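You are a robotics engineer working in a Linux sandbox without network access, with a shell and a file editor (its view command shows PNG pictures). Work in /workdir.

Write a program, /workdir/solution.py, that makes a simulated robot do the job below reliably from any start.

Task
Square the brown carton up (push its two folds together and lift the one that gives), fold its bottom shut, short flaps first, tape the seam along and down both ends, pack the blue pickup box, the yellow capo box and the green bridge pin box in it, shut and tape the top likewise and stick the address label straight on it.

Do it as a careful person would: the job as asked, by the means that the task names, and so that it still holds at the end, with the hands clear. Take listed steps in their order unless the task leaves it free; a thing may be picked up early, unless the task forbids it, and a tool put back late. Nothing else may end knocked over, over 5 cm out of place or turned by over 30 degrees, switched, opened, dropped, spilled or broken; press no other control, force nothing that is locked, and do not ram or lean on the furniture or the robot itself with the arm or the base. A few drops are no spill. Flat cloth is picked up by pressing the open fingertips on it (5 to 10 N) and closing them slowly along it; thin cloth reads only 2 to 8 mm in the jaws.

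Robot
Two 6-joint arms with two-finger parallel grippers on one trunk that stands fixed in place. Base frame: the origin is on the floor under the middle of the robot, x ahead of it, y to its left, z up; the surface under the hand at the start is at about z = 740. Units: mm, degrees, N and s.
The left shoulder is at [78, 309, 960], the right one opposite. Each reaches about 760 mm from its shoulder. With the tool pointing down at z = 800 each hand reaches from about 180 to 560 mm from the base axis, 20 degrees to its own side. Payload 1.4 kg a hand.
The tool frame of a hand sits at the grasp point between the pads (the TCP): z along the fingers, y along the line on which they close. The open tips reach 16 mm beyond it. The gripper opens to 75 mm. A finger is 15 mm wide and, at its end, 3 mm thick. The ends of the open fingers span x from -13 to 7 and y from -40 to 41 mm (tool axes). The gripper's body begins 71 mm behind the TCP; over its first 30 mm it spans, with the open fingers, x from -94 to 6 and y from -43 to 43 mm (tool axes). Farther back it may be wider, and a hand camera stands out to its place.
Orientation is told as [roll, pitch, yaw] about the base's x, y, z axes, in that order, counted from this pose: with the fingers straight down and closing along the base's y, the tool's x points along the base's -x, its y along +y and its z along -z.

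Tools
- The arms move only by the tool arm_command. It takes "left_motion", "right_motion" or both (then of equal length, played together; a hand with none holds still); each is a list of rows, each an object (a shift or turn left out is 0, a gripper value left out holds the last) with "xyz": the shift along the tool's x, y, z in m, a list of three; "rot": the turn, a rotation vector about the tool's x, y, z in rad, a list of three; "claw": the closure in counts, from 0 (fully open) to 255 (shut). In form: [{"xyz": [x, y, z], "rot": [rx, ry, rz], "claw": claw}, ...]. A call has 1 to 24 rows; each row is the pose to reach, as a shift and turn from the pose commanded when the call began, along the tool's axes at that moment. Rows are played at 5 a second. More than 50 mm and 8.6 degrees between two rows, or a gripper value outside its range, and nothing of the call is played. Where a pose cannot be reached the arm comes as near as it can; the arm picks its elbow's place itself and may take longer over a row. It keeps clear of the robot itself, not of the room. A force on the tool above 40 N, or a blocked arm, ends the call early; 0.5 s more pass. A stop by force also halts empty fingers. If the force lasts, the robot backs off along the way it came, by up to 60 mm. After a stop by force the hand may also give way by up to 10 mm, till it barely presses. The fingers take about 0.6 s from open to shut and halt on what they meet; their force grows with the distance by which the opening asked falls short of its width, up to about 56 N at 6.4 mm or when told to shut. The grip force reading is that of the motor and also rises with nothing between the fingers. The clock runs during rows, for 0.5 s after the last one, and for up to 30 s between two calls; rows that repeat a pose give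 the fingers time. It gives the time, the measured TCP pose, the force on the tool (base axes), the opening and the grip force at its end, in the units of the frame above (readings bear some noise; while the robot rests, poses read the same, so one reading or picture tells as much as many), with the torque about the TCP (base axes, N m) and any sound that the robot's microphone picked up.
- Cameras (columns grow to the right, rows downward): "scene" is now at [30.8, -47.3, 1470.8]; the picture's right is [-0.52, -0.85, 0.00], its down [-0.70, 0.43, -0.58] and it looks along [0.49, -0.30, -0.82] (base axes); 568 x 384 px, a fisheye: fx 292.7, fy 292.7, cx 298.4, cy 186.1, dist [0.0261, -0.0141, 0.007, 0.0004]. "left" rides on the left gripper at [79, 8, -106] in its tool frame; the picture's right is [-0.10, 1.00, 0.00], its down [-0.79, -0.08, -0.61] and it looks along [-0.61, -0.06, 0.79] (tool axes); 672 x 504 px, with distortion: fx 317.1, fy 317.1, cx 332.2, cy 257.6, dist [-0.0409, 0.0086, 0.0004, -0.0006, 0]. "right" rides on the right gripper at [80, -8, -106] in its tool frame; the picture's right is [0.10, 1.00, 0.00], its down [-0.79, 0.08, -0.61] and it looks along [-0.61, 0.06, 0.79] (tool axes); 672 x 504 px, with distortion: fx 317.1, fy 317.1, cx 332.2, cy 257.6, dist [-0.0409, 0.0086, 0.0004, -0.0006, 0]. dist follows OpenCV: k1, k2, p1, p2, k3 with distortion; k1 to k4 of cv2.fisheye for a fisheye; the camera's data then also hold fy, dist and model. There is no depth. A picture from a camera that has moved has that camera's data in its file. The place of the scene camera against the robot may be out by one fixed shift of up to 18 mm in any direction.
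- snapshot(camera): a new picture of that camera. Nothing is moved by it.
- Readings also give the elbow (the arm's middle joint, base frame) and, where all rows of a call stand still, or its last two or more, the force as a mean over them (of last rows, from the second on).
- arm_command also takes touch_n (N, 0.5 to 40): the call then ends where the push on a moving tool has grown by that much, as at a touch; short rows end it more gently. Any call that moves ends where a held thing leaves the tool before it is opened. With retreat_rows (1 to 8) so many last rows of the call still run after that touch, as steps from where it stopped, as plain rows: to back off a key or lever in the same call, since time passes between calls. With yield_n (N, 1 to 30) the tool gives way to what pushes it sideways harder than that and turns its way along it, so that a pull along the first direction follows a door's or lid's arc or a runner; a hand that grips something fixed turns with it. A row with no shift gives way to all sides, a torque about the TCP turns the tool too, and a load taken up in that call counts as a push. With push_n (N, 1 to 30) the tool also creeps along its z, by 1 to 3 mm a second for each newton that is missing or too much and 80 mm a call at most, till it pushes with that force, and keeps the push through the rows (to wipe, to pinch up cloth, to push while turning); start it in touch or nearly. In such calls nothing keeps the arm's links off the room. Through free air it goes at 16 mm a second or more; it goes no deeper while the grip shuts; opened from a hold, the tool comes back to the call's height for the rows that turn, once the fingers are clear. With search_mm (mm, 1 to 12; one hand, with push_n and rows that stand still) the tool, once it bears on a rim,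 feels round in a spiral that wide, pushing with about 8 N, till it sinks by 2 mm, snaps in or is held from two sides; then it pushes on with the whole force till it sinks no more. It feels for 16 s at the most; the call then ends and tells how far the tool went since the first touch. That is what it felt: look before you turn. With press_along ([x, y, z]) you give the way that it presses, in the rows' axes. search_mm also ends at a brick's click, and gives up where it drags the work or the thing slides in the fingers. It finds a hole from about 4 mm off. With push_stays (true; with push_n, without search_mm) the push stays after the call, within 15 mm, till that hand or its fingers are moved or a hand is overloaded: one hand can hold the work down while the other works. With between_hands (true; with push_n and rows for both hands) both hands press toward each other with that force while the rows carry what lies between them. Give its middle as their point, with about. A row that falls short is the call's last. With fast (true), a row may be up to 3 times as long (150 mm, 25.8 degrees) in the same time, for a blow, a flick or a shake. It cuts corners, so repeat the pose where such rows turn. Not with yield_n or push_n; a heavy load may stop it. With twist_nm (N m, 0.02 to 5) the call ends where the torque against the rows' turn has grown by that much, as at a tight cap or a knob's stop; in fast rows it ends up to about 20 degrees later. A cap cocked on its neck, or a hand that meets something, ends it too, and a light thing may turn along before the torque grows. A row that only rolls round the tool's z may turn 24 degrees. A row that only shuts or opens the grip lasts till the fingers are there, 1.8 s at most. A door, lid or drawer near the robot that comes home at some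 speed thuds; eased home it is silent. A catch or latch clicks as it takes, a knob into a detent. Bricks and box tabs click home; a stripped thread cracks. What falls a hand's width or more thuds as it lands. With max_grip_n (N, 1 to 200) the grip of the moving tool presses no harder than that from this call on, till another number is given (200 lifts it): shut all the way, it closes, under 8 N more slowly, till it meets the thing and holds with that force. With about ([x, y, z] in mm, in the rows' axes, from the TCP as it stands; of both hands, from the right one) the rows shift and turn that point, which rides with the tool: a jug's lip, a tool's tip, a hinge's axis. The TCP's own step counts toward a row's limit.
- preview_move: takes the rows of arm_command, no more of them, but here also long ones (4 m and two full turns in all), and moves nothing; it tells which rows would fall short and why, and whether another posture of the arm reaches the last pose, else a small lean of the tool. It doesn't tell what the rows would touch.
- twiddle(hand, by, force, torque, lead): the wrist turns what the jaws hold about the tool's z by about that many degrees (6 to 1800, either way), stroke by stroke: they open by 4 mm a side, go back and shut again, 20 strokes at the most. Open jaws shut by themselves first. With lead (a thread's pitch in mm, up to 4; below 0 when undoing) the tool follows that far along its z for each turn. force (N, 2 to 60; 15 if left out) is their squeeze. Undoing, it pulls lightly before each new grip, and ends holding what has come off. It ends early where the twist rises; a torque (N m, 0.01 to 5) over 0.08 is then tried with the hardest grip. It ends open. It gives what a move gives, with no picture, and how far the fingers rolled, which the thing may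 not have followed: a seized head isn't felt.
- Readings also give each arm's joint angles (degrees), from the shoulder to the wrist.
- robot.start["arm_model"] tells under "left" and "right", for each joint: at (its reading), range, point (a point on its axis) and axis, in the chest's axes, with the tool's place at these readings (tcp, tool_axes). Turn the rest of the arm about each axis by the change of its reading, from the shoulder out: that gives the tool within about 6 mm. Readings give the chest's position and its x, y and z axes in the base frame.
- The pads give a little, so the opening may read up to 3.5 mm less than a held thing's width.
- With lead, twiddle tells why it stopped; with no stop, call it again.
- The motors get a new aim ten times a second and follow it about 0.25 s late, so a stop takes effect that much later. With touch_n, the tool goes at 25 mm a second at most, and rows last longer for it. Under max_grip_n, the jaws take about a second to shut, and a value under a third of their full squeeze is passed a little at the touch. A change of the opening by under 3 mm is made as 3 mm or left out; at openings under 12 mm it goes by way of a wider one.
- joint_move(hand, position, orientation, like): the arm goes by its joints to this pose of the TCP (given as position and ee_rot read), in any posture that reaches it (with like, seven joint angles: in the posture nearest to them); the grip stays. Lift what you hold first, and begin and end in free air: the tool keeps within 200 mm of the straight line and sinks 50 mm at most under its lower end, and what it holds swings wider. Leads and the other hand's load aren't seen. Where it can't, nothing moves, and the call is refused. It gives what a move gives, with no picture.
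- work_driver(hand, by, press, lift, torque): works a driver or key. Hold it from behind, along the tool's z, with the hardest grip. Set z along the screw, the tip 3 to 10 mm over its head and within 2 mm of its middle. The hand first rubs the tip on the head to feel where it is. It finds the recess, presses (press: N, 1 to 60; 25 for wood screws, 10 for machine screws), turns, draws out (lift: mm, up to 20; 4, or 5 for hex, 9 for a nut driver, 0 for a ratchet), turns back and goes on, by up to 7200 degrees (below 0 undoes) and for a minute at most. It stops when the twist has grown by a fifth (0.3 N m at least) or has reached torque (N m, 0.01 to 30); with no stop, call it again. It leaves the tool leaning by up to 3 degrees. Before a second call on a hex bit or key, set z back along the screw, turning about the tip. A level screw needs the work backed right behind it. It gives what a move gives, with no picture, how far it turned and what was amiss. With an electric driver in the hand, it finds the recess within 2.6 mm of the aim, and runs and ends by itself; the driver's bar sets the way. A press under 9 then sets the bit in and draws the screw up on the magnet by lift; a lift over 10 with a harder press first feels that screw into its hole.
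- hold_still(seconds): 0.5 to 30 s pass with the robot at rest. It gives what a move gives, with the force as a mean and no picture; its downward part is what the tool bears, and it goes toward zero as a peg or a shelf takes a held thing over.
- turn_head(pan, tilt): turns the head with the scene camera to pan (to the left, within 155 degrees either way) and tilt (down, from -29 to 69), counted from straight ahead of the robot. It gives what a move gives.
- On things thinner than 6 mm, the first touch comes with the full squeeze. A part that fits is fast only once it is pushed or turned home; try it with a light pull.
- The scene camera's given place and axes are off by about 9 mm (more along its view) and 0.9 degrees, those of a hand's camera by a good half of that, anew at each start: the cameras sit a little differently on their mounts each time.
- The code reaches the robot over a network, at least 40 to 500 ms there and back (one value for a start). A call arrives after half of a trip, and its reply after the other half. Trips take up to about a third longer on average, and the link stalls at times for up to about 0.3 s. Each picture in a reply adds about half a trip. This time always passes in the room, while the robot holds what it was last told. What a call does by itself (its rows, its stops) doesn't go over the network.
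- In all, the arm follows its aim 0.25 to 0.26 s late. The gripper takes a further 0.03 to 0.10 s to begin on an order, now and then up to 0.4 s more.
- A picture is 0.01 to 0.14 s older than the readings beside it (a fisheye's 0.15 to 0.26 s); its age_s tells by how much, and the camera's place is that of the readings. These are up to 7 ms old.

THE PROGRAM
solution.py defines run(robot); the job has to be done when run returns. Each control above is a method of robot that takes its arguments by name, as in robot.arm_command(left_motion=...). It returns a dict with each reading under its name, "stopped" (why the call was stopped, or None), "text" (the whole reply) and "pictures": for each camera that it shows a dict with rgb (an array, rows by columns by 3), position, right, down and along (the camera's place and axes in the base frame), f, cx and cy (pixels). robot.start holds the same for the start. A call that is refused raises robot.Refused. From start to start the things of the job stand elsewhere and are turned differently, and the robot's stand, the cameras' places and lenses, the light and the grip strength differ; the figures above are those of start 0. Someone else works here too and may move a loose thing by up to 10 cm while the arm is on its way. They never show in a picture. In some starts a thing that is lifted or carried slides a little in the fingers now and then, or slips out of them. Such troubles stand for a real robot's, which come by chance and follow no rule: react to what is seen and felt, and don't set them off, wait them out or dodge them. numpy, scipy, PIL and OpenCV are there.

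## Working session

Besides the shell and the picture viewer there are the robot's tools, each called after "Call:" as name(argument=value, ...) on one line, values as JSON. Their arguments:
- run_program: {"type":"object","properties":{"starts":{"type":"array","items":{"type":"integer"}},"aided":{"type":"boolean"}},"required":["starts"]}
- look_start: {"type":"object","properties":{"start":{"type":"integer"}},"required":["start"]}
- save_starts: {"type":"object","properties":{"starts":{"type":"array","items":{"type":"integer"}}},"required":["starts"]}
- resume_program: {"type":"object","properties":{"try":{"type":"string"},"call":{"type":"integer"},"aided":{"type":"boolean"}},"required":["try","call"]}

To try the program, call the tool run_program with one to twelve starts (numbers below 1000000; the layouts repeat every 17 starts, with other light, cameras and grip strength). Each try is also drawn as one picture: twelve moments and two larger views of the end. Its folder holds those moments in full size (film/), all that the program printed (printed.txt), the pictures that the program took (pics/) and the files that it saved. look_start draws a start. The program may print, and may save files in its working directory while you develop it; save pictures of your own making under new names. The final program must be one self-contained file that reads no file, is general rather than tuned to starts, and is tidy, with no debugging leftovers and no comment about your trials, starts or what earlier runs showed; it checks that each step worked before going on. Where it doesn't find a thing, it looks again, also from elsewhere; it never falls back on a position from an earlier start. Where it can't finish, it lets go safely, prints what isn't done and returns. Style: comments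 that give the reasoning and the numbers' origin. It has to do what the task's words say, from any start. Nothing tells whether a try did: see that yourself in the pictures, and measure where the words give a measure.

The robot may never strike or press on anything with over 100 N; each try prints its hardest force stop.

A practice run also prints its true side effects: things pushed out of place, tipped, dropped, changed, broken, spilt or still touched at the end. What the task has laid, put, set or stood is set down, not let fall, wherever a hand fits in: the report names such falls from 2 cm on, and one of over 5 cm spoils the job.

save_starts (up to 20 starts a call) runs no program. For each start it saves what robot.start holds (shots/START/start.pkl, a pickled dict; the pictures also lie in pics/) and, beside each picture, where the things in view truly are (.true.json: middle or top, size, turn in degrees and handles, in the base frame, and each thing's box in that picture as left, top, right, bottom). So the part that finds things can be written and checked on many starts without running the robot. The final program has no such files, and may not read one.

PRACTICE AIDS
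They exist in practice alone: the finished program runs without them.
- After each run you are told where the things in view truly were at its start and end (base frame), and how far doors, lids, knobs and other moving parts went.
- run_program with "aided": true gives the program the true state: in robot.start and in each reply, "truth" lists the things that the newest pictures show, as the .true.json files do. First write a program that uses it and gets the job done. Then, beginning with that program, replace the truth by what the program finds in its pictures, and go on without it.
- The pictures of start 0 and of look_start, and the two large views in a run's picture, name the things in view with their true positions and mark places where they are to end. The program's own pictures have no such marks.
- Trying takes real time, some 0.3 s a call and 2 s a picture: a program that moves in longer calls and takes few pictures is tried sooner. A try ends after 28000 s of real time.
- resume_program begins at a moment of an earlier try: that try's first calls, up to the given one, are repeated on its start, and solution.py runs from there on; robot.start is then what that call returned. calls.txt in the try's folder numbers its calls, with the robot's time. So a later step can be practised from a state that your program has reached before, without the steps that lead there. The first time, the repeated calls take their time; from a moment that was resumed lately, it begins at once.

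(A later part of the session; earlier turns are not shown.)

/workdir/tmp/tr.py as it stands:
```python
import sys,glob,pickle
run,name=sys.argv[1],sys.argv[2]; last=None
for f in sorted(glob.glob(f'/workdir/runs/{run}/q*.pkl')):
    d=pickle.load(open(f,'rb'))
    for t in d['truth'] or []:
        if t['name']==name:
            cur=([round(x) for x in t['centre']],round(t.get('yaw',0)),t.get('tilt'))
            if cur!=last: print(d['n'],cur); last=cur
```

```bash
cd /workdir && cat src/d_carton.py; sed -n 1,140p src/f_carton.py; cat dev/off.py; cat tmp/dry.py; cat dev/dryall.sh
```

```text
# ------------------------------------------------------------------ the carton

CARD = 3.5
LONG, WIDE, TALL = 220.0, 150.0, 101.5      # inside; the folds hinge at the inner faces
FLAP = 74.7
FACE = (TALL + CARD) / 2    # from the middle to a shut end
LYING, UPRIGHT, ON_BACK, BOTTOM_UP = 0, 90, 180, 270     # its roll about its length; it comes lying on its front
LEG = 50.0                  # the tape runs so far down the ends, as on the leaflet; the two strips don't quite meet


class Carton:
    """The carton in its own axes: x along its length to the right, y from its bottom to its top.

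    Its origin is the middle of the front wall's inner face, and z points from there into it.
    square is the angle of the folds: 0 when flat, 90 when squared up.
    """
    SIDES = ("front", "right", "back", "left")

    def __init__(self, p, R, square, flaps=None):
        self.p, self.R, self.square = np.array(p, float), R, square
        self.flaps = dict(flaps or {(side, end): 0.0 for side in self.SIDES for end in (-1, 1)})

    def at(self, x=0.0, y=0.0, z=0.0):
        return self.p + self.R @ [x, y, z]

    @property
    def middle(self):
        return self.at(x=WIDE / 2 * cosd(self.square), z=WIDE / 2 * sind(self.square))

    def moved(self, middle, R):
        return Carton(middle - R @ self.R.T @ (self.middle - self.p), R, self.square, self.flaps)

    def folded(self, square, fixed="front"):
        """The carton with its folds at another angle, and one long wall where it was."""
        shift = self.wall(fixed).p - Carton(self.p, self.R, square).wall(fixed).p
        return Carton(self.p + shift, self.R, square, self.flaps)

    def bent(self, flaps):
        return Carton(self.p, self.R, self.square, {**self.flaps, **flaps})

    @property
    def upper_end(self):
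        return 1 if self.R[2, 1] > 0 else -1

    @property
    def way(self):
        """The direction of the seams, to the left."""
        return self.R[:, 0] * np.sign(self.R[1, 0])

    @property
    def near_side(self):
        return "front" if self.R[0, 2] > 0 else "back"

    @property
    def far_side(self):
        return "back" if self.R[0, 2] > 0 else "front"

    def wall(self, side):
        """A wall as a block: x along it, y to the top, z inward."""
        c, s = WIDE * cosd(self.square), WIDE * sind(self.square)
        x, z, angle, length = {"front": (0, 0, 0, LONG), "back": (c, s, 180, LONG),
                               "right": (c / 2 + LONG / 2, s / 2, self.square, WIDE),
                               "left": (c / 2 - LONG / 2, s / 2, self.square + 180, WIDE)}[side]
        R = self.R @ rot_y(-angle)
        return Block(self.at(x=x, z=z) - CARD / 2 * R[:, 2], R, [length, TALL, CARD])

    def flap(self, side, end, angle=None):
        """A flap (end -1: at the bottom, 1: at the top) as a block in the axes of its wall."""
        wall = self.wall(side)
        R = wall.R @ rot_x(end * (self.flaps[side, end] if angle is None else angle))
        hinge = wall.at(y=end * (TALL / 2 - (0 if side in ("front", "back") else CARD)))    # short ones lie deeper
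        return Block(hinge + end * FLAP / 2 * R[:, 1], R, [2 * wall.half[0] - 2 * CARD, FLAP, CARD])

    def blocks(self, without=()):
        return [self.wall(side) for side in self.SIDES] + [self.flap(*key) for key in self.flaps if key not in without]

    @property
    def lowest(self):
        return min(block.p[2] - abs(block.R[2]) @ block.half for block in self.blocks())

    @property
    def roll(self):
        """LYING, BOTTOM_UP, ON_BACK or UPRIGHT."""
        return 90 * round(atan2d(self.R[2, 1], self.R[2, 2]) / 90) % 360

    def set_down(self, middle, R, above=0.0):
        """The carton standing on the table with these axes, its middle over the given point."""
        middle = np.array([middle[0], middle[1], 0.0])
        return self.moved(middle + (TABLE + above - self.moved(middle, R).lowest) * Z, R)

    def placed(self, x, y, yaw, roll=None):
        return self.set_down((x, y), rot_z(yaw) @ rot_x(self.roll if roll is None else roll))

    def way_to(self, goal, steps):
        """The carton as it turns and shifts evenly to the goal, always on the table."""
        poses = (Pose(self.middle, self.R).toward(Pose(goal.middle, goal.R), t) for t in np.linspace(0, 1, steps + 1))
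        return [self.set_down(pose.p, pose.R) for pose in poses]


# ------------------------------------------------------ work on the carton

# Where the carton stands for each kind of work: the ys and yaws for Bench.spot. Elsewhere a wrist comes
# to its limit, or an arm too near the other one.
FOR_SHORT_FLAPS = (-180, -165, -130), (-88, -88, -86)
FOR_LONG_FLAPS = (-260, -240, -210), (-90, -88, -84)
FOR_PACKING = (-225, -225, -215), (-82, -82, -82)
FOR_TAPE = (-320, -230, -180), (-77, -60, -55)
SLANTS = (22, 15, 8, 0, -8)


def pinching(arm, flap, end, slant, along, depth, back=0):
    """The pose at which a hand holds a long flap: coming from its own side, slanted to the flap's edge."""
    inward, u = -end * flap.R[:, 1], flap.R[:, 0] * arm.side * np.sign(flap.R[1, 0])
    return Pose(flap.p - (along + 10 * back) * u + (depth - FLAP / 2 - back * (depth + 22)) * inward,
                axes(cosd(slant) * u + sind(slant) * inward, cosd(slant) * inward - sind(slant) * u))


def by_corner(arm, carton, side, angle, force, back, slant):
    """The pose at which a hand holds an upper long flap by its corner, and presses down 64 mm inside the wall."""
    end, wall = carton.upper_end, carton.wall(side)
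    pose = pinching(arm, carton.flap(side, end, angle), end, slant, LONG / 2 - 14 + 42 * back, 12)
    return pose.pushing(-force * Z, pose.p + (64 - (pose.p - wall.p) @ wall.R[:, 2]) * wall.R[:, 2])


def off_place(carton, goal):
    """How far the carton is from the goal, in mm; a degree counts as three."""
    return max(np.linalg.norm((carton.middle - goal.middle)[:2]), 3 * abs(yaw_of(carton.R) - yaw_of(goal.R)))


class Folder(Bench):
    """The steps that square, turn and fold the carton."""

    @property
    def weight(self):
        """Of the carton with what is in it (N)."""
        return 1.0 + 1.3 * len(self.packed)

    def square_up(self, higher):
        """Pushes the folds together, lifts the right one, and bends it far over: a crease gives back 50 degrees.

        The flat carton lies 2 degrees off dead centre, which leaves the push a lever of 3 mm. Half a millimetre
        of that is lost for each one by which a finger misses the hinge in the middle of a fold's thickness.
        So both hands lean, and poke the hinges with one corner of a fingertip, while the fingers' heel on the
        table sets its height. As the right fold opens, its layers make a notch in which that corner stays.
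        """
        body, left, right = self.body, self.left, self.right
        level = rot_z(yaw_of(self.carton.R))
        u, flat = level[:, 0], self.carton.square < 4.5
        start, deeper = (2, 0) if flat else (min(self.carton.square, 80), 7)    # once open, it yields to any push

        def at(angle):
            """The carton on its way up; it is pushed to the right to make room for the left hand."""
            return Carton(np.r_[self.carton.p[:2], TABLE + CARD] + np.interp(angle, (88, 92), (0, 85)) * u, level, angle)

        def jaws(roll, R):
            """The opening of the right jaws that brings the upper fingertip to the height of the hinge."""
            return flat * ((CARD + WIDE * sind(2) + higher) / (sind(roll) * R[2, 2]) - 6)

        def hold(angle, force, y, roll, R):
            out, up = (np.interp(angle, (70, 88), span) for span in ((0, 4), (0, 25)))
            spot = at(angle).at(-LONG / 2 - out, y, up)
            down = np.interp(angle, (55, 70), (7, 0)) * (force > 0)     # planted on the table, it stands firm
            return poking(spot, u, R @ rpy(-np.interp(angle, (88, 92), (roll, 57)), 0, 0)).pushing(force * u - down * Z, spot)

        def lead(angle, force, y, roll, R):
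            spot = at(angle).at(LONG / 2 + WIDE * cosd(angle) + deeper, y, WIDE * sind(angle) - deeper)
            along = unit(at(angle).at(-LONG / 2, y) - spot) - np.interp(angle, (100, 150), (0, 1)) * Z
            down = np.interp(angle, (2, 4, 20, 50), (2.5, 0, 0, 2)) * (force > 0)
            tilt = rpy(np.interp(angle, (20, 60), (roll if flat else 18, 3)), 0, 0)
            spot = spot - force * u     # between them, the links give a millimetre for each newton
            return poking(spot, -u, R @ tilt, jaws(roll, R)).pushing(force * unit(along) - down * Z, spot)

        def ways(y):
            """The ease of the worse hand, and each hand's way to push, so far from the middle of the folds."""
            found = {}
            for arm, pose, stages in ((left, hold, ((46, 20, 88), (92, 6, 92))), (right, lead, ((46, 8, 46), (88, 5, 88), (92, 5, 92), (135, 8, 135)))):
                shape, options = self.shape(arm, 9 * (arm is right)), []
                # Yawed outward and pitched forward, a fingertip leads with its near corner, which is the lower one.
                for roll, pitch, yaw in itertools.product((28, 33, 38, 43), (0, 8, 16, 24), (8, 18, 28, 38)):
                    way = (y, roll, level @ rot_z(90 - arm.side * yaw) @ rot_y(-pitch))
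                    stations = [(pose(start, 0, *way).shifted(8 * arm.side * u + 25 * Z), near[2]), (pose(start, 20, *way), near[2])]
                    stations += [(pose(angle, force, *way), near[state]) for angle, force, state in stages]
                    options.append((pitch / 100 + yaw / 150 + abs(roll - 40) / 50, shape, stations, way))
                found[arm] = easiest(options)
                DEV.chose(f'push the {arm.name} fold', found[arm][0], 0)  #dev
            return min(found[left][0], found[right][0]), {arm: way for arm, (_, way) in found.items()}

        near, room, best = {a: self.around(at(a)) for a in (2, 46, 88, 92, 135)}, -np.inf, None
        for y in (0, -25, 25, -42, 42):
            if room < 0.4:
                room, best = max((room, best), ways(y), key=lambda found: found[0])
        if room < -0.5:
            raise Unreachable("no way to push the folds")

        def both(angle, force):
            return {left: hold(angle, force, *best[left]), right: lead(angle, force, *best[right])}

        def beside(up):
            return {arm: pose.shifted((5 + deeper) * arm.side * u + up * Z) for arm, pose in both(start, 0).items()}

        def push(*steps):
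            """Goes through (angle, force) steps, each but the first with the number of rows that it takes.

            Tells by how much the hands have come nearer to each other than they were meant to.
            """
            rows = [both(*row) for a, b in zip(steps, steps[1:]) for row in np.linspace(a[:2], b[:2], b[2] + 1)[1:]]
            body.play({arm: [row[arm] for row in rows] for arm in body.arms})
            ahead = sum((arm.goal.p - arm.pose.p) @ u * arm.side for arm in body.arms)
            DEV.note('   ', steps[-1], 'ahead', round(ahead, 1), *[I(arm.pose.p - arm.goal.p) for arm in body.arms], right.width)  #dev
            if ahead > 35:
                raise Trouble("a finger has slipped off its fold")
            return ahead

        self.approach(lambda: beside(25), {left: 0, right: jaws(*best[right][1:])})
        self.expected = at(92).folded(85)
        body.move(beside(4), speed=30)
        body.settle(left, right, within=2)
        body.move({left: beside(-2)[left].pushing(-5 * Z), right: beside(-2)[right].pushing(-2 * Z * flat)}, speed=15)
        DEV.note('    landed', *[(arm.pose.p - arm.goal.p - 2 * Z).round(1) for arm in body.arms], right.width)  #dev
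        if flat:
            most = min(22, *(10 * MOST_LEAD / arm.lead(pose) for arm, pose in both(2, 10).items()))     # what the softer arm can give
            # Pressed on the table, the right fingers would stick and then leap; so they skim up to their fold.
            skimming = both(2, 0)[right].shifted((right.pose.p[2] + 0.5 - both(2, 0)[right].p[2]) * Z)
            body.move({right: [skimming.shifted(out * u) for out in (5, -5)]}, speed=10)
            push((2, 3), (2, 9, 5), (2, 9, 2))
            shut = push((2, 9), (4, 10, 3), (11, 11, 5), (11, 11, 1))
            DEV.opening(self, push, most)  #dev
            push((11, 11), (13, most, 6), (14, most, 4), (22, 14, 4))
            if push((22, 14), (36, 10, 5), (36, 10, 2)) < shut - 8:     # open so far, it is 16 mm shorter
                push((36, 10), (4, 8, 10), (2, 0, 4))
                raise Trouble("the carton does not open")
            push((36, 10), (54, 6, 6), (88, 3, 12), (88, 3, 2))
        else:
            push((start, 1), (start, np.interp(start, (10, 50), (11, 5)), 5), (max(start, 54), 5, 14), (88, 3, 12), (88, 3, 2))
        body.settle(left, within=6)     # on the table, the fingertip would jam as it pushes on
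        DEV.peek(self, 88)  #dev
        push((88, 3), (92, 3, 9), (120, 4, 10), (133, 4, 7), (133, 5, 3))
# offline helper: from off import *  (library + loaders of saved pictures)
import glob,sys
exec(''.join(open(f).read() for f in sorted(glob.glob('/workdir/src/*.py')))+open('/workdir/dev/devlib.py').read())
class Fake:
    def __init__(s,reply): s.start=dict(reply,text='')
def recs(run): return [pickle.load(open(f,'rb')) for f in sorted(glob.glob(f'/workdir/runs/{run}/p[0-9]*.pkl'))]
def view_of(d,b=None,cal=False):
    b=b or Body(Fake(d['reply'])); b.take(dict(d['reply'],text=''))
    if cal:
        for a,c in zip(b.arms,d['cal'][0]): a.offset,a.shift,a.camera=c
        b.head=d['cal'][1]
    p=dict(d['pic']); p['rgb']=cv2.imdecode(p['rgb'],1); return View(p,b,d['cam'])
def shot(run,*ns):
    """job (as it was at the first of these snapshots) and views; sets the truth"""
    views=[]; job=None; DEV.truth={}
    for n in ns:
        d=pickle.load(open(glob.glob(f'/workdir/runs/{run}/q{n:04d}.pkl')[0],'rb')); st=loads(d['state']); job=job or st['job']; DEV.gauge=st['gauge']; DEV.seen=st['seen']; DEV.n=n
        DEV.eat(d); p=dict(d['pic']); p['rgb']=cv2.imdecode(p['rgb'],1); views.append(View(p,st['job'].body,d['cam']))
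    return job,views
class Dry:
    """a robot that goes exactly where it is told"""
    class Refused(Exception): pass
    def __init__(s,reply):
        s.start=s.r=dict(reply,stopped=None,text='',pictures={}); s.rows=0
        s.pose={h:Pose(reply[h+'_position'],rpy(*reply[h+'_ee_rot'])) for h in('left','right')}
    def arm_command(s,**k):
        s.r=dict(s.r)
        for h in s.pose:
            if h+'_motion' in k:
                m=k[h+'_motion'][-1]; n=len(k[h+'_motion'])
                if 'claw' in m: s.r[h+'_grip_width']=75*(1-m['claw']/255)
        s.rows+=n; return s.r
def survey(n): return f'030_start{n}' if n in (0,1,2,3,4,5,10,11) else f'064_start{n}'
def layout(n): return pickle.load(open(f'/workdir/runs/{survey(n)}/truth.pkl','rb'))
_cal={}
def surveyed(n):
    """body and calibrated survey views of layout n"""
    if not _cal: [_cal.update(pickle.load(open(f'/workdir/tmp/cal{k}.pkl','rb'))) for k in (0,1)]
    rs=recs(survey(n)); b=Body(Fake(rs[0]['reply'])); views=[view_of(dict(d,cal=_cal[n]['cal']),b,True) for d in rs]
    for v,(p,R) in zip(views,_cal[n]['poses']): v.p,v.R=p,R
    return b,views,_cal[n]['spots']
def make_dry(job):
    """turns a job into one with an ideal robot and ideal sight"""
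    job.body.robot=Dry(job.body.reply); job.body.adrift=False
    def moved(b,paths):
        for a in b.arms: a.q=a.joints_for(a.goal)
    def watch(thoroughly=False):
        job.travel({a:lookout(a) for a in job.body.arms},exact=False); job.expected=None; job.stuck=job.stuck or (job.tries['stick the label on'] and Block(job.carton.middle+FACE*Z,np.eye(3),LABEL)); return []
    def seize(arm,what,least,most,**o): job.body.grip({arm:(least+most)/2})
    def approach(poses,widths,recheck=None): job.travel(poses(),widths,exact=False)
    def look_inside(name,near):
        job.travel({job.right:job.over_carton()},{job.right:0},exact=False); c=job.carton; job.boxes.pop(name,None); job.packed[name]=Block((near.p-c.middle)@c.R,c.R.T@near.R,2*near.half)
    job.recheck_hold=lambda:None; job.packed=dict(job.packed); job.look_inside=look_inside
    DEV.moved=moved; job.watch=watch; job.seize=seize; job.approach=approach; job.glance=lambda *a:[]; job.body.look=lambda c:None; job.body.settle=lambda *a,**k:None
    DEV.in_hand=DEV.watched=DEV.rolled=lambda *a:None; DEV.pack=lambda j:None
    globals().update(tape_shown=lambda *a:[1],shows_inside=lambda *a:True)
    return job
# dry run of the whole job on layouts; draws tmp/plan{n}.png
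from off import *
def draw(im,blocks,col,th=1):
    for b in blocks:
        P=b.skin()[:,:2]; cv2.polylines(im,[cv2.convexHull(np.c_[(400-P[:,1])*.36,(820-P[:,0])*.36].astype(np.int32))],True,col,th,cv2.LINE_AA)
for n in map(int,sys.argv[1:]):
    job=make_dry(loads(open(f'/workdir/tmp/job{n}.pkl','rb').read())['job'])
    f=open(f'/workdir/tmp/dry{n}.txt','w',buffering=1); DEV.note=lambda *a:print(*a,file=f)
    t0=DEV.t0=time.time(); DEV.states={}; im=np.full((260,430,3),255,np.uint8); cv2.putText(im,str(n),(4,250),0,.7,(0,0,0),2)
    draw(im,job.things()+job.neighbours()[:2]+[Block([job.front+280,job.border-408,0],np.eye(3),[560,816,1])],(0,0,0)); draw(im,job.carton.blocks(),(190,190,190))
    def step(j,name):
        DEV.note(f'== {name} #{j.tries[name]} ({time.time()-t0:.0f} s) {brief(j.carton,False)}')
        col=next((c for k,c in (('fold the left b',(0,160,0)),('fold the back',(255,0,0)),('tape the',(0,0,255)),('stand',(0,160,255))) if name.startswith(k)),None)
        if col: draw(im,[j.carton.wall(s) for s in Carton.SIDES],col)
        if 'tape the' in name: draw(im,gun_blocks(j.gun),(200,0,200))
        if j.tries[name]>2: raise SystemExit
    DEV.step=step
    try: r=job.work()
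    except SystemExit: r='stuck'
    except Exception: r='crash'; DEV.note(traceback.format_exc())
    DEV.note('END',r,job.body.robot.rows); print(n,r,round(time.time()-t0),job.body.robot.rows,flush=True); cv2.imwrite(f'/workdir/tmp/plan{n}.png',im)
export OMP_NUM_THREADS=1 OPENBLAS_NUM_THREADS=1; cd /workdir
(timeout 570 dev/py tmp/dry.py 0 1 2 3 4 5 6 7 16 > tmp/d0.txt 2>&1 & timeout 570 dev/py tmp/dry.py 8 9 10 11 12 13 14 15 > tmp/d1.txt 2>&1; wait); cat tmp/d0.txt tmp/d1.txt | grep -v letting | paste -s -d,
for n in $(seq 0 16); do grep -B1 TROUBLE tmp/dry$n.txt | grep -v '^--' | head -2 | sed "s/^/$n: /" | cut -c1-200; done
```

```bash
cd /workdir && cat dev/l.sh; for s in 18 23 24; do echo "#### $s"; grep -n -E "TROUBLE|STOP|TEXT|^== .*(gun|tape)|END" runs/099_start$s/log.txt | cut -c1-170 | head -30; dev/py tmp/tr.py 099_start$s "red tape gun" | tail -12 | cut -c1-150; done
```

```text
#!/bin/bash
# l.sh run [width] : compact log
cut -c1-${2:-190} /workdir/runs/$1/log.txt | sed 's/; the commanded pose.*//; s/\[ */[/g; s/  */ /g' | grep -v '^dry spot\|^dry gun spot\|^route [a-z]* 0.0\|^box\|^gun \[\|^label \[[-0-9]*\.\|^carton\|^calib\|^leaflet\|^recheck 0.[7-9]\|^recheck 1\|^pinned\|^seize flap 2\|^choose .* \(1.0\|0.[3-9]\)'
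#### 18
29:== 48 move the gun for the bottom #1 (262 s)
223:247 STOP stopped in row 3 (right hand): the held thing left the tool; the commanded pose is now the measured one
277:== 294 tape the bottom #1 (641 s)
310:359 TEXT ['heard: snap']
567:654 STOP stopped in row 3 (right hand): the held thing left the tool; the commanded pose is now the measured one
627:== 718 tape the top #1 (1270 s)
634:731 STOP stopped in row 7 (right hand): the held thing left the tool; the commanded pose is now the measured one
635:731 TROUBLE stopped in row 7 (right hand): the held thing left the tool; the commanded pose is now the measured one
650:== 748 move the gun for the top #1 (1305 s)
652:748 TROUBLE no way to drag the gun
665:== 761 tape the top #2 (1325 s)
697:831 TEXT ['heard: rip, rip, snap, rip']
699:832 TEXT ['heard: snap']
750:== 946 put the gun back #1 (1607 s)
752:946 TROUBLE no way to drag the gun
763:== 960 put the gun back #2 (1620 s)
765:960 TROUBLE no way to drag the gun
775:== 973 put the gun back #3 (1632 s)
777:973 TROUBLE no way to drag the gun
787:== 986 put the gun back #4 (1645 s)
789:986 TROUBLE no way to drag the gun
799:END put the gun back 999 1657 clock 1709.6
747 ([356, -634, 769], 13, 0)
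781 ([533, -429, 927], 97, 92)
785 ([532, -429, 927], 98, 92)
799 ([514, -393, 930], 104, 91)
808 ([492, -356, 1015], -15, 91)
818 ([445, -281, 1001], -38, 91)
822 ([328, -78, 995], -57, 91)
827 ([314, -54, 962], -58, 90)
837 ([315, -57, 1030], -58, 91)
840 ([355, -636, 836], 12, 1)
844 ([355, -632, 807], 13, 1)
855 ([355, -634, 769], 13, 0)
#### 23
29:== 48 move the gun for the bottom #1 (284 s)
134:167 TROUBLE the carton is not where it was
204:238 STOP stopped in row 3 (right hand): the held thing left the tool; the commanded pose is now the measured one
258:== 289 tape the bottom #1 (655 s)
266:305 STOP stopped in row 24 (right hand): the held thing left the tool; the commanded pose is now the measured one
267:305 TROUBLE stopped in row 24 (right hand): the held thing left the tool; the commanded pose is now the measured one
285:== 321 move the gun for the bottom #2 (699 s)
287:321 TROUBLE no way to drag the gun
305:== 334 move the gun for the bottom #3 (731 s)
307:334 TROUBLE no way to drag the gun
323:== 347 tape the bottom #2 (764 s)
327:348 TROUBLE no free way for the right arm
341:== 362 tape the bottom #3 (799 s)
345:363 TROUBLE no free way for the right arm
359:== 377 tape the bottom #4 (830 s)
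363:378 TROUBLE no free way for the right arm
377:END tape the bottom 392 862 clock 708.2
25 ([457, -506, 769], 2, 0)
65 ([430, -517, 769], 25, 0)
320 ([611, -522, 769], 95, 0)
#### 24
32:== 48 move the gun for the bottom #1 (276 s)
59:83 STOP stopped in row 2 (right hand): the force on the tool passed its limit at 40 N (the readings are from after the
60:83 TROUBLE stopped in row 2 (right hand): the force on the tool passed its limit at 40 N (the readings are from after the stop); the commanded pose is now the measured
309:== 285 tape the bottom #1 (673 s)
342:361 TEXT ['heard: snap']
382:== 391 tape the bottom #2 (844 s)
416:465 TEXT ['heard: snap']
456:== 495 tape the bottom #3 (1005 s)
464:510 STOP stopped in row 13 (right hand): the held thing left the tool; the commanded pose is now the measured one
465:510 TEXT ['heard: thud']
466:510 TROUBLE stopped in row 13 (right hand): the held thing left the tool; the commanded pose is now the measured one
485:== 527 move the gun for the bottom #2 (1046 s)
489:530 TROUBLE the gun is not where it was
505:== 544 move the gun for the bottom #3 (1072 s)
509:547 TROUBLE the gun is not where it was
523:== 561 tape the bottom #4 (1100 s)
527:565 TROUBLE the gun is not where it was
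542:END tape the bottom 580 1133 clock 1035.0
414 ([634, -368, 997], 112, 91)
428 ([607, -337, 1003], 123, 90)
436 ([582, -308, 1088], 9, 90)
444 ([529, -241, 1074], -38, 91)
448 ([383, -55, 1068], -50, 91)
457 ([366, -34, 1037], -51, 91)
470 ([370, -37, 1106], -48, 91)
473 ([490, -582, 839], 18, 1)
477 ([490, -578, 806], 18, 1)
498 ([491, -580, 769], 18, 0)
507 ([492, -582, 769], 18, 0)
529 ([751, -508, 787], 96, 127)
```

```bash
cd /workdir && for p in "18 727 732" "23 298 306" "24 504 511"; do set -- $p; echo "### $1"; awk -v a=$2 -v b=$3 '$1>=a && $1<=b' runs/099_start$1/trace.txt | cut -c1-170; grep -E "^ *($(seq -s'|' $2 $3))[ .:]" runs/099_start$1/calls.txt | cut -c1-200; done; grep -c "held" runs/099_start2[2457]/log.txt; grep -h "  held" runs/099_start2[25]/log.txt | head -40
```

```text
### 18
727 r tip [326 -643 750] err [0 -1 2] 0d want [0 0 0] F [0 0 -1] w60 lag8 |
728 r tip [326 -643 750] err [-1 0 0] 0d want [0 0 0] F [0 0 0] w22 lag6 |
731 r tip [326 -643 830] err [10 -9 -7] 3d want [0 0 0] F [-4 3 2] w0 lag33 |
732 l tip [292 118 1073] err [0 0 0] 0d want [0 0 0] F [0 0 0] w30 lag0 |
727 1271.6 s arm_command
728 1273.2 s arm_command
729 1273.3 s snapshot
730 1273.5 s snapshot
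731 1275.4 s arm_command
732 1276.2 s arm_command
### 23
298 r tip [395 -552 823] err [1 0 2] 0d want [0 0 0] F [0 0 1] w60 lag3 |
299 r tip [395 -552 823] err [0 0 0] 0d want [0 0 0] F [0 0 -1] w60 lag7 |
300 r tip [395 -552 753] err [-1 0 0] 0d want [0 0 0] F [0 0 -1] w60 lag7 |
301 r tip [395 -552 753] err [-1 1 -1] 0d want [0 0 0] F [0 0 -1] w22 lag5 |
304 r tip [395 -552 833] err [2 0 -2] 1d want [0 0 0] F [0 0 0] w22 lag30 |
305 r tip [553 -404 1045] err [7 -72 17] 30d want [0 0 0] F [1 0 -2] w0 lag19 |
306 l tip [292 117 1076] err [0 0 0] 0d want [0 0 0] F [0 0 0] w29 lag0 |
298 502.1 s arm_command
299 503.0 s arm_command
300 505.0 s arm_command
301 506.8 s arm_command
302 506.8 s snapshot
303 506.9 s snapshot
304 509.1 s arm_command
305 515.2 s arm_command
306 516.0 s arm_command
### 24
504 r tip [455 -609 751] err [1 -2 5] 1d want [0 0 0] F [0 0 -1] w60 lag10 |
505 r tip [455 -609 751] err [0 0 -1] 0d want [0 0 0] F [0 0 -1] w60 lag5 |
506 r tip [455 -609 751] err [1 1 0] 0d want [0 0 0] F [0 0 -1] w22 lag4 |
509 r tip [455 -609 831] err [1 2 -5] 1d want [0 0 0] F [0 0 1] w22 lag37 |
510 r tip [661 -341 1045] err [-86 -200 -33] 114d want [0 0 0] F [20 9 -6] w0 lag145 |
511 l tip [291 117 1070] err [0 0 0] 0d want [0 0 0] F [0 0 0] w0 lag0 |
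504 892.9 s arm_command
505 893.9 s arm_command
506 895.6 s arm_command
507 895.7 s snapshot
508 895.8 s snapshot
509 898.0 s arm_command
510 901.5 s arm_command
511 902.3 s arm_command
runs/099_start22/log.txt:16
runs/099_start24/log.txt:18
runs/099_start25/log.txt:35
runs/099_start27/log.txt:8
      held [ 0.5 -0.8  2.2  1.1] 0.86
      held [-0.  -0.3  0.3  0.2] 0.91
      held [ 0.2 -0.1 -0.5 -0.4] 0.9
      held [ 0.  -0.1 -0.1 -0.1] 0.88
      held [-0.1 -0.1  0.2  0.2] 0.86
      held [ 0.  -0.  -0.5 -0.5] 0.9
      held [ 0.4 -0.6 -0.3 -0.9] 0.82
      held [-0.6 -0.1  1.6  1.5] 0.77
      held [ 1.1 -1.1  0.6  0.9] 0.86
      held [-0.1 -0.2  0.2  0.2] 0.92
      held [ 0.1  0.  -0.4 -0.3] 0.88
      held [-0.  -0.1  0.2  0.2] 0.88
      held [ 0.  -0.1  0.1  0.1] 0.85
      held [-0.1  0.1 -0.8 -0.5] 0.79
      held [ 0.2 -0.4  0.5  0.2] 0.85
      held [-0.1 -0.2  0.4  0.4] 0.83
      held [ 1.2 -1.6  2.9  1.4] 0.79
      held [ 0.1 -0.5  0.2  0.1] 0.82
      held [ 0. -0.  0. -0.] 0.82
      held [ 0.1 -0.1 -0.1 -0.1] 0.82
      held [-0.1 -0.  -0.   0. ] 0.84
      held [ 0.  -0.1 -0.  -0.1] 0.91
      held [ 0.1 -0.4 -0.1 -0.2] 0.84
      held [-0.2 -0.1  0.9  0.5] 0.68
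      held [ 2.  -1.6  2.9  1.2] 0.83
      held [ 0.1 -0.5 -0.1 -0.2] 0.79
      held [-0. -0. -0.  0.] 0.81
      held [-0.3 -0.1 -0.5 -0.3] 0.78
      held [ 0.3 -0.   0.6  0.4] 0.81
      held [-0.  -0.2 -0.2 -0.3] 0.9
      held [ 0.2 -0.3  0.1  0.1] 0.84
      held [-0.2 -0.1  0.6  0.4] 0.69
      held [ 1.3 -1.5  2.6  1.4] 0.81
      held [ 0.2 -0.5 -0.2 -0.3] 0.85
      held [-0.2 -0.   0.2  0.2] 0.82
      held [-0.1 -0.2 -0.6 -0.5] 0.81
      held [0.2 0.  0.5 0.3] 0.85
      held [ 0.1 -0.2 -0.2 -0.3] 0.91
      held [ 0.1 -0.3  0.   0. ] 0.82
      held [-0.2 -0.   0.8  0.6] 0.68
```

```bash
cd /workdir && ls runs/099_start23 | grep -v -E '^[vq][0-9]{4}' ; ls runs | tail -30 | paste -s; du -sh runs; df -h /workdir | tail -1; cat runs/099_start23/printed.txt | head -20; sed -n 140,417p src/f_carton.py
```

```text
calls.txt
film
film.png
log.txt
pics
printed.txt
solution.py
states.pkl
trace.txt
094_start10	094_start11	094_start7	094_start8	095_start0	095_start1	095_start10	095_start12	095_start3	095_start7	095_start8	095_start9	096_start9	097_start1	098_start10	098_start7	099_start18	099_start19	099_start21	099_start22	099_start23	099_start24	099_start25	099_start26	099_start27	099_start30	099_start31	099_start32	100_start26	101_start26
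6.1G	runs
/dev/vda        252G  7.6G   74G  10% /
the carton is not where it was; letting go and looking again
stopped in row 24 (right hand): the held thing left the tool; the commanded pose is now the measured one; letting go and looking again
no way to drag the gun; letting go and looking again
no way to drag the gun; letting go and looking again
no free way for the right arm; letting go and looking again
no free way for the right arm; letting go and looking again
no free way for the right arm; letting go and looking again
END tape the bottom
        push((88, 3), (92, 3, 9), (120, 4, 10), (133, 4, 7), (133, 5, 3))
        DEV.peek(self, 137)  #dev
        push((133, 5), (129, 3, 4), (92, 0, 10))
        body.move({left: left.goal.shifted(-25 * u + 15 * Z), right: right.goal.shifted(40 * u + 10 * Z)}, speed=60)

    # ---------------------------------------------------------------- turning

    def slide(self, goal):
        """Moves the carton over the table between the fingertips, low down, where they don't skew it."""
        body, sense = self.body, np.sign(turn_of(goal.R @ self.carton.R.T)[2])
        way = self.carton.way_to(goal, 12)
        near = [(carton, self.around(carton)) for carton in way[::2]]

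        def press(arm, carton, gap, lean, aside, follow, spin):
            wall = carton.wall(arm.name)
            spot = wall.at(z=-CARD / 2) + wall.R[:, :2] @ (-np.round(wall.R[2, :2]) * (wall.half[:2] - 32))
            spot = spot + 32 * sense * arm.side * np.cross(Z, carton.R[:, 0])       # off the middle, to turn it
            u = rot_z(aside) @ (follow * carton.R[:, 0] + (1 - follow) * way[6].R[:, 0])
            return touching(spot, wall.R[:, 2], leaning(-arm.side * u, lean, np.cross(u, Z)) @ rot_z(spin)).shifted(-gap * wall.R[:, 2])

        hows = {}
        for arm in body.arms:
            shape = self.shape(arm, 0)
            hows[arm] = best_of([(abs(how[0] - 32) / 60 + abs(how[1]) / 100 + (1 - how[2]) / 10 + abs(how[3]) / 200, shape,
                                  [(press(arm, carton, 0, *how), around) for carton, around in near] +
                                  [(press(arm, carton, 15, *how), around) for carton, around in (near[0], near[-1])], how)
                                 for how in itertools.product((26, 32, 40, 50, 62), (0, 15, -15, 30, -30, -45), (1, 0.5, 0), (0, 45, -45))],
                                "slide the carton")
        self.approach(lambda: {arm: press(arm, self.carton, 15, *how) for arm, how in hows.items()}, dict.fromkeys(hows, 0))
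        self.expected = goal = self.carton.set_down(goal.middle, goal.R)
        way = self.carton.way_to(goal, 8 + int(off_place(self.carton, goal) / 12))
        body.move({arm: press(arm, way[0], -5, *how) for arm, how in hows.items()}, speed=30)
        body.play({arm: [press(arm, carton, -5, *how).pushing(1.5 * self.weight * carton.wall(arm.name).R[:, 2])
                         for carton in way[:1] * 2 + way + way[-1:]] for arm, how in hows.items()})
        body.move({arm: press(arm, goal, 15, *how) for arm, how in hows.items()}, speed=40)

    def stand_up(self, may_slide):
        """Takes the lying carton by the upper flap of its bottom, and rolls it over onto its top flaps.

        The flap's crease would not bear the carton, so its far edge stays on the table all the way. Where
        the hand can't get at the flap, the carton is only slid to a better place.
        """
        body, arm, key = self.body, self.left, ("back", -1)
        goal = self.spot(self.carton.placed(0, 0, 0, BOTTOM_UP), *FOR_SHORT_FLAPS)
        bends = np.interp(range(25), (0, 16, 24), (25, 25, 0))      # the hand leads by what the crease gives

        def grasp(carton, bend, back, slant, along):
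            flap, u = carton.flap(*key, -bend), carton.R[:, 0]
            inward = flap.R[:, 1]
            return Pose(flap.p + along * u + (18 - FLAP / 2 - 40 * back) * inward - back * 10 * u,
                        axes(cosd(slant) * u + sind(slant) * inward, inward))

        def entry(carton, back, *how):
            return Pose(grasp(carton, -carton.flaps[key], back, *how).p, grasp(carton, bends[0], back, *how).R)

        options, shape, things = [], self.shape(arm, 30), self.things()
        places = [self.carton.placed(goal.middle[0] + dx, goal.middle[1] + dy, yaw)
                  for dx in (-25, 0, 25) for dy in (-20, 15) for yaw in (-108, -98, -88)] if may_slide else []
        for first in [self.carton] + places:
            way = first.way_to(goal, 6)
            near = [self.around(carton, [key]) for carton in way]
            cost = off_place(first, self.carton) / 2000 + 0.3 * (first is not self.carton)
            cost += np.linalg.norm((first.middle - goal.middle)[:2]) / 400
            cost += max(0, 10 - min(room_between(carton.blocks(), things) for carton in way)) / 8
            for how in itertools.product((22, 30, 40, 50), (0, -20, -40)):
                stations = [(entry(first, back, *how), near[0]) for back in (1, 0)] + [(grasp(goal, 0, 1, *how), near[-1])]
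                stations += [(grasp(carton, bend, 0, *how), around) for carton, bend, around in zip(way, bends[::4], near)]
                options.append((cost + abs(how[1] + 20) / 150 + abs(how[0] - 30) / 60, shape, stations, (first, *how)))
        while True:
            first, *how = best_of(options, "stand the carton up")
            if first is self.carton:
                break
            try:
                return self.slide(first)
            except Unreachable:
                options = [option for option in options if option[-1][0] is not first]
        self.approach(lambda: {arm: entry(self.carton, 1, *how)}, {arm: 40})
        body.move({arm: entry(self.carton, 0, *how)}, speed=50)
        body.move({arm: grasp(self.carton, bends[0], 0, *how)}, speed=30, widths={arm: 0})
        self.seize(arm, "flap", 1.2, 6)
        self.expected = goal = self.carton.set_down(goal.middle, goal.R)
        body.play({arm: [grasp(carton, bend, 0, *how).pushing(0.6 * Z) for carton, bend in zip(self.carton.way_to(goal, 24), bends)]})
        body.move({arm: [grasp(goal, 0, 0, *how)] * 3})
        body.grip({arm: 24})
        body.move({arm: grasp(goal, 0, 1, *how)}, speed=60)

    def tip_over(self, toward):
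        """Turns the carton a quarter about its length, on the shortest way toward the given roll.

        The fingertips squeeze its ends 6 cm off its middle of mass, on the side that is to come up, so it
        swings round by its own weight as they lift it.
        """
        body, force = self.body, 5.0
        roll = self.carton.roll + (90 if (toward - self.carton.roll) % 360 == 90 else -90)
        goal = self.spot(self.carton.placed(0, 0, 0, toward), *(FOR_PACKING if self.taped else FOR_SHORT_FLAPS))
        yaw = yaw_of(goal.R) if roll % 180 else (yaw_of(goal.R) + yaw_of(self.carton.R)) / 2
        goal = self.carton.placed(*goal.middle[:2], yaw, roll)
        pivot = goal.R[2, 1:] * [48, 60] - self.carton.R[2, 1:] * [14, 8]
        near = [(carton, self.around(carton)) for carton in self.carton.way_to(goal, 3)]

        def press(arm, carton, gap, lean, aside, spin):
            inward = -arm.side * carton.R[:, 0]
            spot = carton.middle + carton.R @ [arm.side * (LONG / 2 + CARD), *pivot]
            R = leaning(rot_z(aside) @ inward, lean, np.cross(carton.R[:, 0], Z)) @ rot_z(spin)
            return touching(spot, inward, R).shifted(-gap * inward)

        hows = {}
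        for arm in body.arms:
            shape = self.shape(arm, 0)
            hows[arm] = best_of([(abs(how[0] - 45) / 60 + abs(abs(how[1]) - 15) / 100 + abs(how[2]) / 300, shape,
                                  [(press(arm, carton, 0, *how), around) for carton, around in near] +
                                  [(press(arm, carton, 15, *how), around) for carton, around in (near[0], near[-1])], how)
                                 for how in itertools.product((32, 40, 50, 60), (0, 15, -15, 30, -30, -40, -50), (0, 30, -30))],
                                "turn the carton")
        self.approach(lambda: {arm: press(arm, self.carton, 15, *how) for arm, how in hows.items()}, dict.fromkeys(hows, 0))
        self.expected, first = goal, self.carton
        steps = [(first, 0, newtons) for newtons in np.linspace(0, force, 5)]
        steps += [(carton, lift, force) for carton, lift in zip(first.way_to(goal, 24), np.interp(range(25), (0, 8, 18, 24), (0, 8, 8, 0)))]
        steps += [(goal, -3, newtons) for newtons in np.linspace(force, 0, 6)]
        body.move({arm: press(arm, first, -2, *how) for arm, how in hows.items()}, speed=30)
        body.play({arm: [press(arm, carton, -2, *how).shifted(lift * Z).pushing(-newtons * arm.side * carton.R[:, 0] + 0.06 * lift * Z)
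                         for carton, lift, newtons in steps] for arm, how in hows.items()})
        body.move({arm: press(arm, goal, 15, *how) for arm, how in hows.items()}, speed=40)

    # ---------------------------------------------------------------- folding

    def drag(self, arm, grasp, goal):
        """Moves the carton to the goal by a flap. grasp gives the hand's pose for any place of the carton."""
        goal = self.carton.set_down(goal.middle, goal.R)
        if off_place(self.carton, goal) > 12:
            self.expected = goal
            lift = self.weight / 3 * Z      # lightened, it drags less on the soft arm
            self.body.move({arm: [grasp(carton).pushing(lift) for carton in self.carton.way_to(goal, 4)] + [grasp(goal)]}, speed=40, spin=15)
            self.body.settle(arm, within=4)
            self.carton = goal

    def fold_short(self, arm):
        """Folds the short flap on this arm's side, while the other hand holds the near long flap.

        As long as the carton is a mere tube, a push anywhere but right beside the held wall would shear it.
        """
        body, other, end, held = self.body, self.other(arm), self.carton.upper_end, self.carton.near_side
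        key, shape, holder = (held, end), self.shape(arm, 0), self.shape(other, 30)
        goal = self.spot(self.carton, *FOR_SHORT_FLAPS)
        later = self.spot_for_long_flaps(self.carton) if arm is self.left else goal

        def grasp(carton, hold, back=0):
            return pinching(other, carton.flap(*key), end, *hold, 18, back)

        def bent(carton, angle):
            return carton.folded(np.interp(angle, (0, 25), (carton.square, 89)), held).bent({(arm.name, end): angle})

        def on_flap(carton, angle, force, lean, pitch, spin):
            inward, near = -arm.side * carton.R[:, 0], -carton.wall(held).R[:, 2]
            flap, late = bent(carton, angle).flap(arm.name, end), np.interp(angle, (55, 100), (0, 1))
            lean = np.interp(angle, (100, 135), (lean, min(0.7 * lean, 25)))
            R = axes(np.tan(np.radians([lean, pitch])) @ [inward, -near] - Z, near) @ rot_z(-late * spin * arm.side)
            beside = max((35 if self.taped else 11) + np.tan(np.radians(pitch)) * (FLAP + 4 - 62 * cosd(angle)),
                         np.interp(angle + 12 * arm.side, (45, 100, 120, 150), (0, 90, 90, 65)))
            spot = flap.at(x=np.sign(flap.R[:, 0] @ near) * (WIDE / 2 - beside), y=end * (62 - FLAP / 2), z=-CARD / 2)
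            return touching(spot, flap.R[:, 2], R).pushing(force * flap.R[:, 2], spot)

        def pushes(carton, holds):
            """The options for the pushing hand, with each of these (cost, hold) of the other one."""
            angles = (-18, 15, 45, 70, 90, 115, 135, 147)
            ways = {how: [on_flap(carton, a, 5 * (a > 0), *how) for a in angles]
                    for how in itertools.product((5, 15, 25, 35, 44), (0, 4, 8, 12, 18, 24), (90, 70, 110))}
            for cost, hold in holds:
                near = [self.around(bent(carton, max(a, 0)), other=(self.shape(other, 3), grasp(carton, hold))) for a in angles]
                for how, way in ways.items():
                    yield cost + abs(how[0] - 15) / 80 + how[1] / 30 + abs(how[2] - 90) / 200, shape, list(zip(way, near)), (hold, how)

        def push(poses):
            body.play({arm: poses, other: [holding.pushing(-pose.force * [1, 1, 0], pose.p) for pose in poses]})
            DEV.watched(self, 'push', arm)  #dev

        places, holds = [(carton, self.around(carton, [key])) for carton in (self.carton, goal, later)], []
        for hold in itertools.product((22, 30, 38, 45, 55, 65, 72, 80, 90), (50, 70, 88, 97)):
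            found = ease(holder, [(grasp(carton, hold, back), around) for carton, around in places for back in (0, 1)], 0)
            if found > 0:
                holds.append((0.6 * (1 - found) + abs(hold[0] - 45) / 100 + abs((70 if arm is self.right else 88) - hold[1]) / 60, hold))
        hold, _ = best_of(pushes(goal, sorted(holds)[:5]), "fold a short flap")
        self.approach(lambda: {other: grasp(self.carton, hold, 1)}, {other: 34})
        body.move({other: grasp(self.carton, hold)}, speed=60)
        self.seize(other, "flap", 1.2, 6)
        self.drag(other, lambda carton: grasp(carton, hold), goal)
        holding, start = other.goal, self.carton.flaps[arm.name, end]
        _, how = best_of(pushes(self.carton, [(0, hold)]), "fold a short flap", -1)
        self.approach(lambda: {arm: on_flap(self.carton, start - 18, 0, *how)}, {arm: 0}, lambda views: self.recheck_carton(views, False))
        carton, self.expected = self.carton, bent(self.carton, 85)
        push([on_flap(carton, a, np.interp(a - start, (0, 35), (1, 5.5)), *how) for a in np.arange(start - 14, 86, 4.5)])
        # The flap's corners catch on the rim unless the carton is square within 3 degrees. So the finger
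        # lets up, which frees it of its friction, and rocks the carton through square as it comes down again.
        squaring = -unit(arm.side * carton.R[:, 2] + (1 if held == "front" else -1) * carton.R[:, 0])
        for bias in (0, 2, -2, 3):
            push([on_flap(carton, a, np.interp(a, (60, 85), (0.5, 4)), *how) for a in (80, 70, 62, 62, 70, 80, 88)])
            push([on_flap(carton, a, 4, *how).pushing((bias + n) * squaring)
                  for a, n in zip(range(91, 120, 3), (1, 2, 2, 0, -2, -2, 0, 2, 1, 0))])
            DEV.note('      depth', round(arm.pose.p[2] - on_flap(carton, 90, 0, *how).p[2]))  #dev
            if arm.pose.p[2] < on_flap(carton, 106, 0, *how).p[2]:
                push([on_flap(carton, a, 5, *how) for a in (*range(120, 150, 5), 148, 148)])
                break
        push([on_flap(carton, a, np.interp(a, (80, 145), (0, 4)), *how) for a in (135, 120, 110, 100, 90, 80, 70)[bias != 0:]])
        body.move({arm: arm.goal.shifted(30 * Z)})
        self.carton = self.expected
        if arm is self.left:
            self.travel({arm: lookout(arm)}, exact=False)
            self.drag(other, lambda carton: grasp(carton, hold), later)
        body.grip({other: 30})
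        body.move({other: grasp(self.carton, hold, 1)}, speed=60)

    def crease(self, side):
        """Squeezes a folded short flap against its wall, so that it stays down by itself.

        A crease keeps about half of its greatest bend. The jaws stand astride the wall, so the carton
        feels no push.
        """
        body, arm, end = self.body, self.right, self.carton.upper_end
        key = (side, end)

        def astride(depth, gap, width, lean, across):
            wall = self.carton.wall(side)
            far, hinge = wall.R[:, 0] * np.sign(wall.R[0, 0]), self.carton.flap(*key, 0).at(y=-end * FLAP / 2)
            return tip_at(hinge + across * far - depth * Z + (width / 2 - CARD / 2 - gap) * wall.R[:, 2], leaning(far, lean, -far))

        shape, around = self.shape(arm, 52), self.around(without=[key])
        how = best_of([(how[0] / 100 + abs(how[1]) / 200, shape,
                        [(astride(depth, 5, 52, *how), around) for depth in (-50, 30)] + [(astride(30, 0, 10, *how), around)], how)
                       for how in itertools.product((0, 8, 16, 24), range(-30, 31, 10))], "crease a flap")
        self.approach(lambda: {arm: astride(-50, 6, 52, *how)}, {arm: 52})
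        self.expected = self.carton.bent({key: 92})
        body.move({arm: [astride(depth, 6, 52, *how).pushing(-force * Z) for depth, force in ((-25, 0), (0, 7), (15, 7), (30, 6))]}, speed=35)
        DEV.watched(self, 'astride', arm)  #dev
        if arm.pose.p[2] > arm.goal.p[2] + 20:
            raise Trouble("the fingers don't get down astride the wall")
        for width, force in ((36, 4), (14, 3)):
            body.move({arm: astride(30, 0, width, *how).pushing(-force * Z)}, speed=20, widths={arm: width})
        body.move({arm: astride(30, 6, 52, *how).pushing(-2 * Z)}, speed=40, widths={arm: 52})
        body.move({arm: astride(-40, 6, 52, *how)}, speed=60)

    def spot_for_long_flaps(self, carton, without=()):
        shape, bare = self.shape(self.left, 30), Obstacles([])

        def hardship(carton):
            return 1 - min(max(ease(shape, [(by_corner(self.left, carton, side, *step, slant), bare)
                                            for step in ((88, 8, 0), (52, 0, 1), (0, 0, 1))], -1) for slant in SLANTS)
                           for side in ("front", "back"))
        return self.spot(carton, *FOR_LONG_FLAPS, hardship, without)

    def fold_long(self, side, goal):
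        """Takes a long flap by its left corner, rolls it down, and drags the carton by it to the goal.

        The crease yields at 0.5 N m, which would tip the carton over. Pressed down with 8 N, 6 cm
        inside the wall, the carton stands firm, and the table takes all of the load.
        """
        body, arm, end = self.body, self.left, self.carton.upper_end
        key = (side, end)

        def grasp(carton, *how):
            return by_corner(arm, carton, side, *how)

        shape, before, after = self.shape(arm, 30), self.around(without=[key]), self.around(goal, [key])
        slant = best_of([(abs(slant - 22) / 120, shape,
                          [(grasp(self.carton, *step, slant), before) for step in ((None, 0, 1), (None, 0, 0), (35, 8, 0), (55, 8, 0))] +
                          [(grasp(self.carton, 88, 8, 0, slant), Obstacles([]))] + [(grasp(goal, 50, 0, back, slant), after) for back in (0, 1)],
                          slant) for slant in SLANTS], "hold a long flap")
        self.approach(lambda: {arm: grasp(self.carton, None, 0, 1, slant)}, {arm: 34})
        body.move({arm: grasp(self.carton, None, 0, 0, slant)}, speed=50)
        self.seize(arm, "flap", 1.2, 6)
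        first = self.carton.flaps[key]
        self.carton = self.carton.bent({key: 48})
        body.play({arm: [grasp(self.carton, a, min(8, 1 + (a - first) / 4), 0, slant) for a in (*np.arange(first + 5, 87, 5), 88, 88, 88)]})
        DEV.watched(self, 'rolled', arm)  #dev
        body.play({arm: [grasp(self.carton, a, max(0, a - 54) / 4, 0, slant) for a in (*range(80, 54, -5), 52, 52)]})
        if side == self.carton.near_side:
            self.drag(arm, lambda carton: grasp(carton, 52, 0, 0, slant), goal)
        body.grip({arm: 30})
        body.move({arm: grasp(self.carton, 50, 0, 1, slant)}, speed=60)
```

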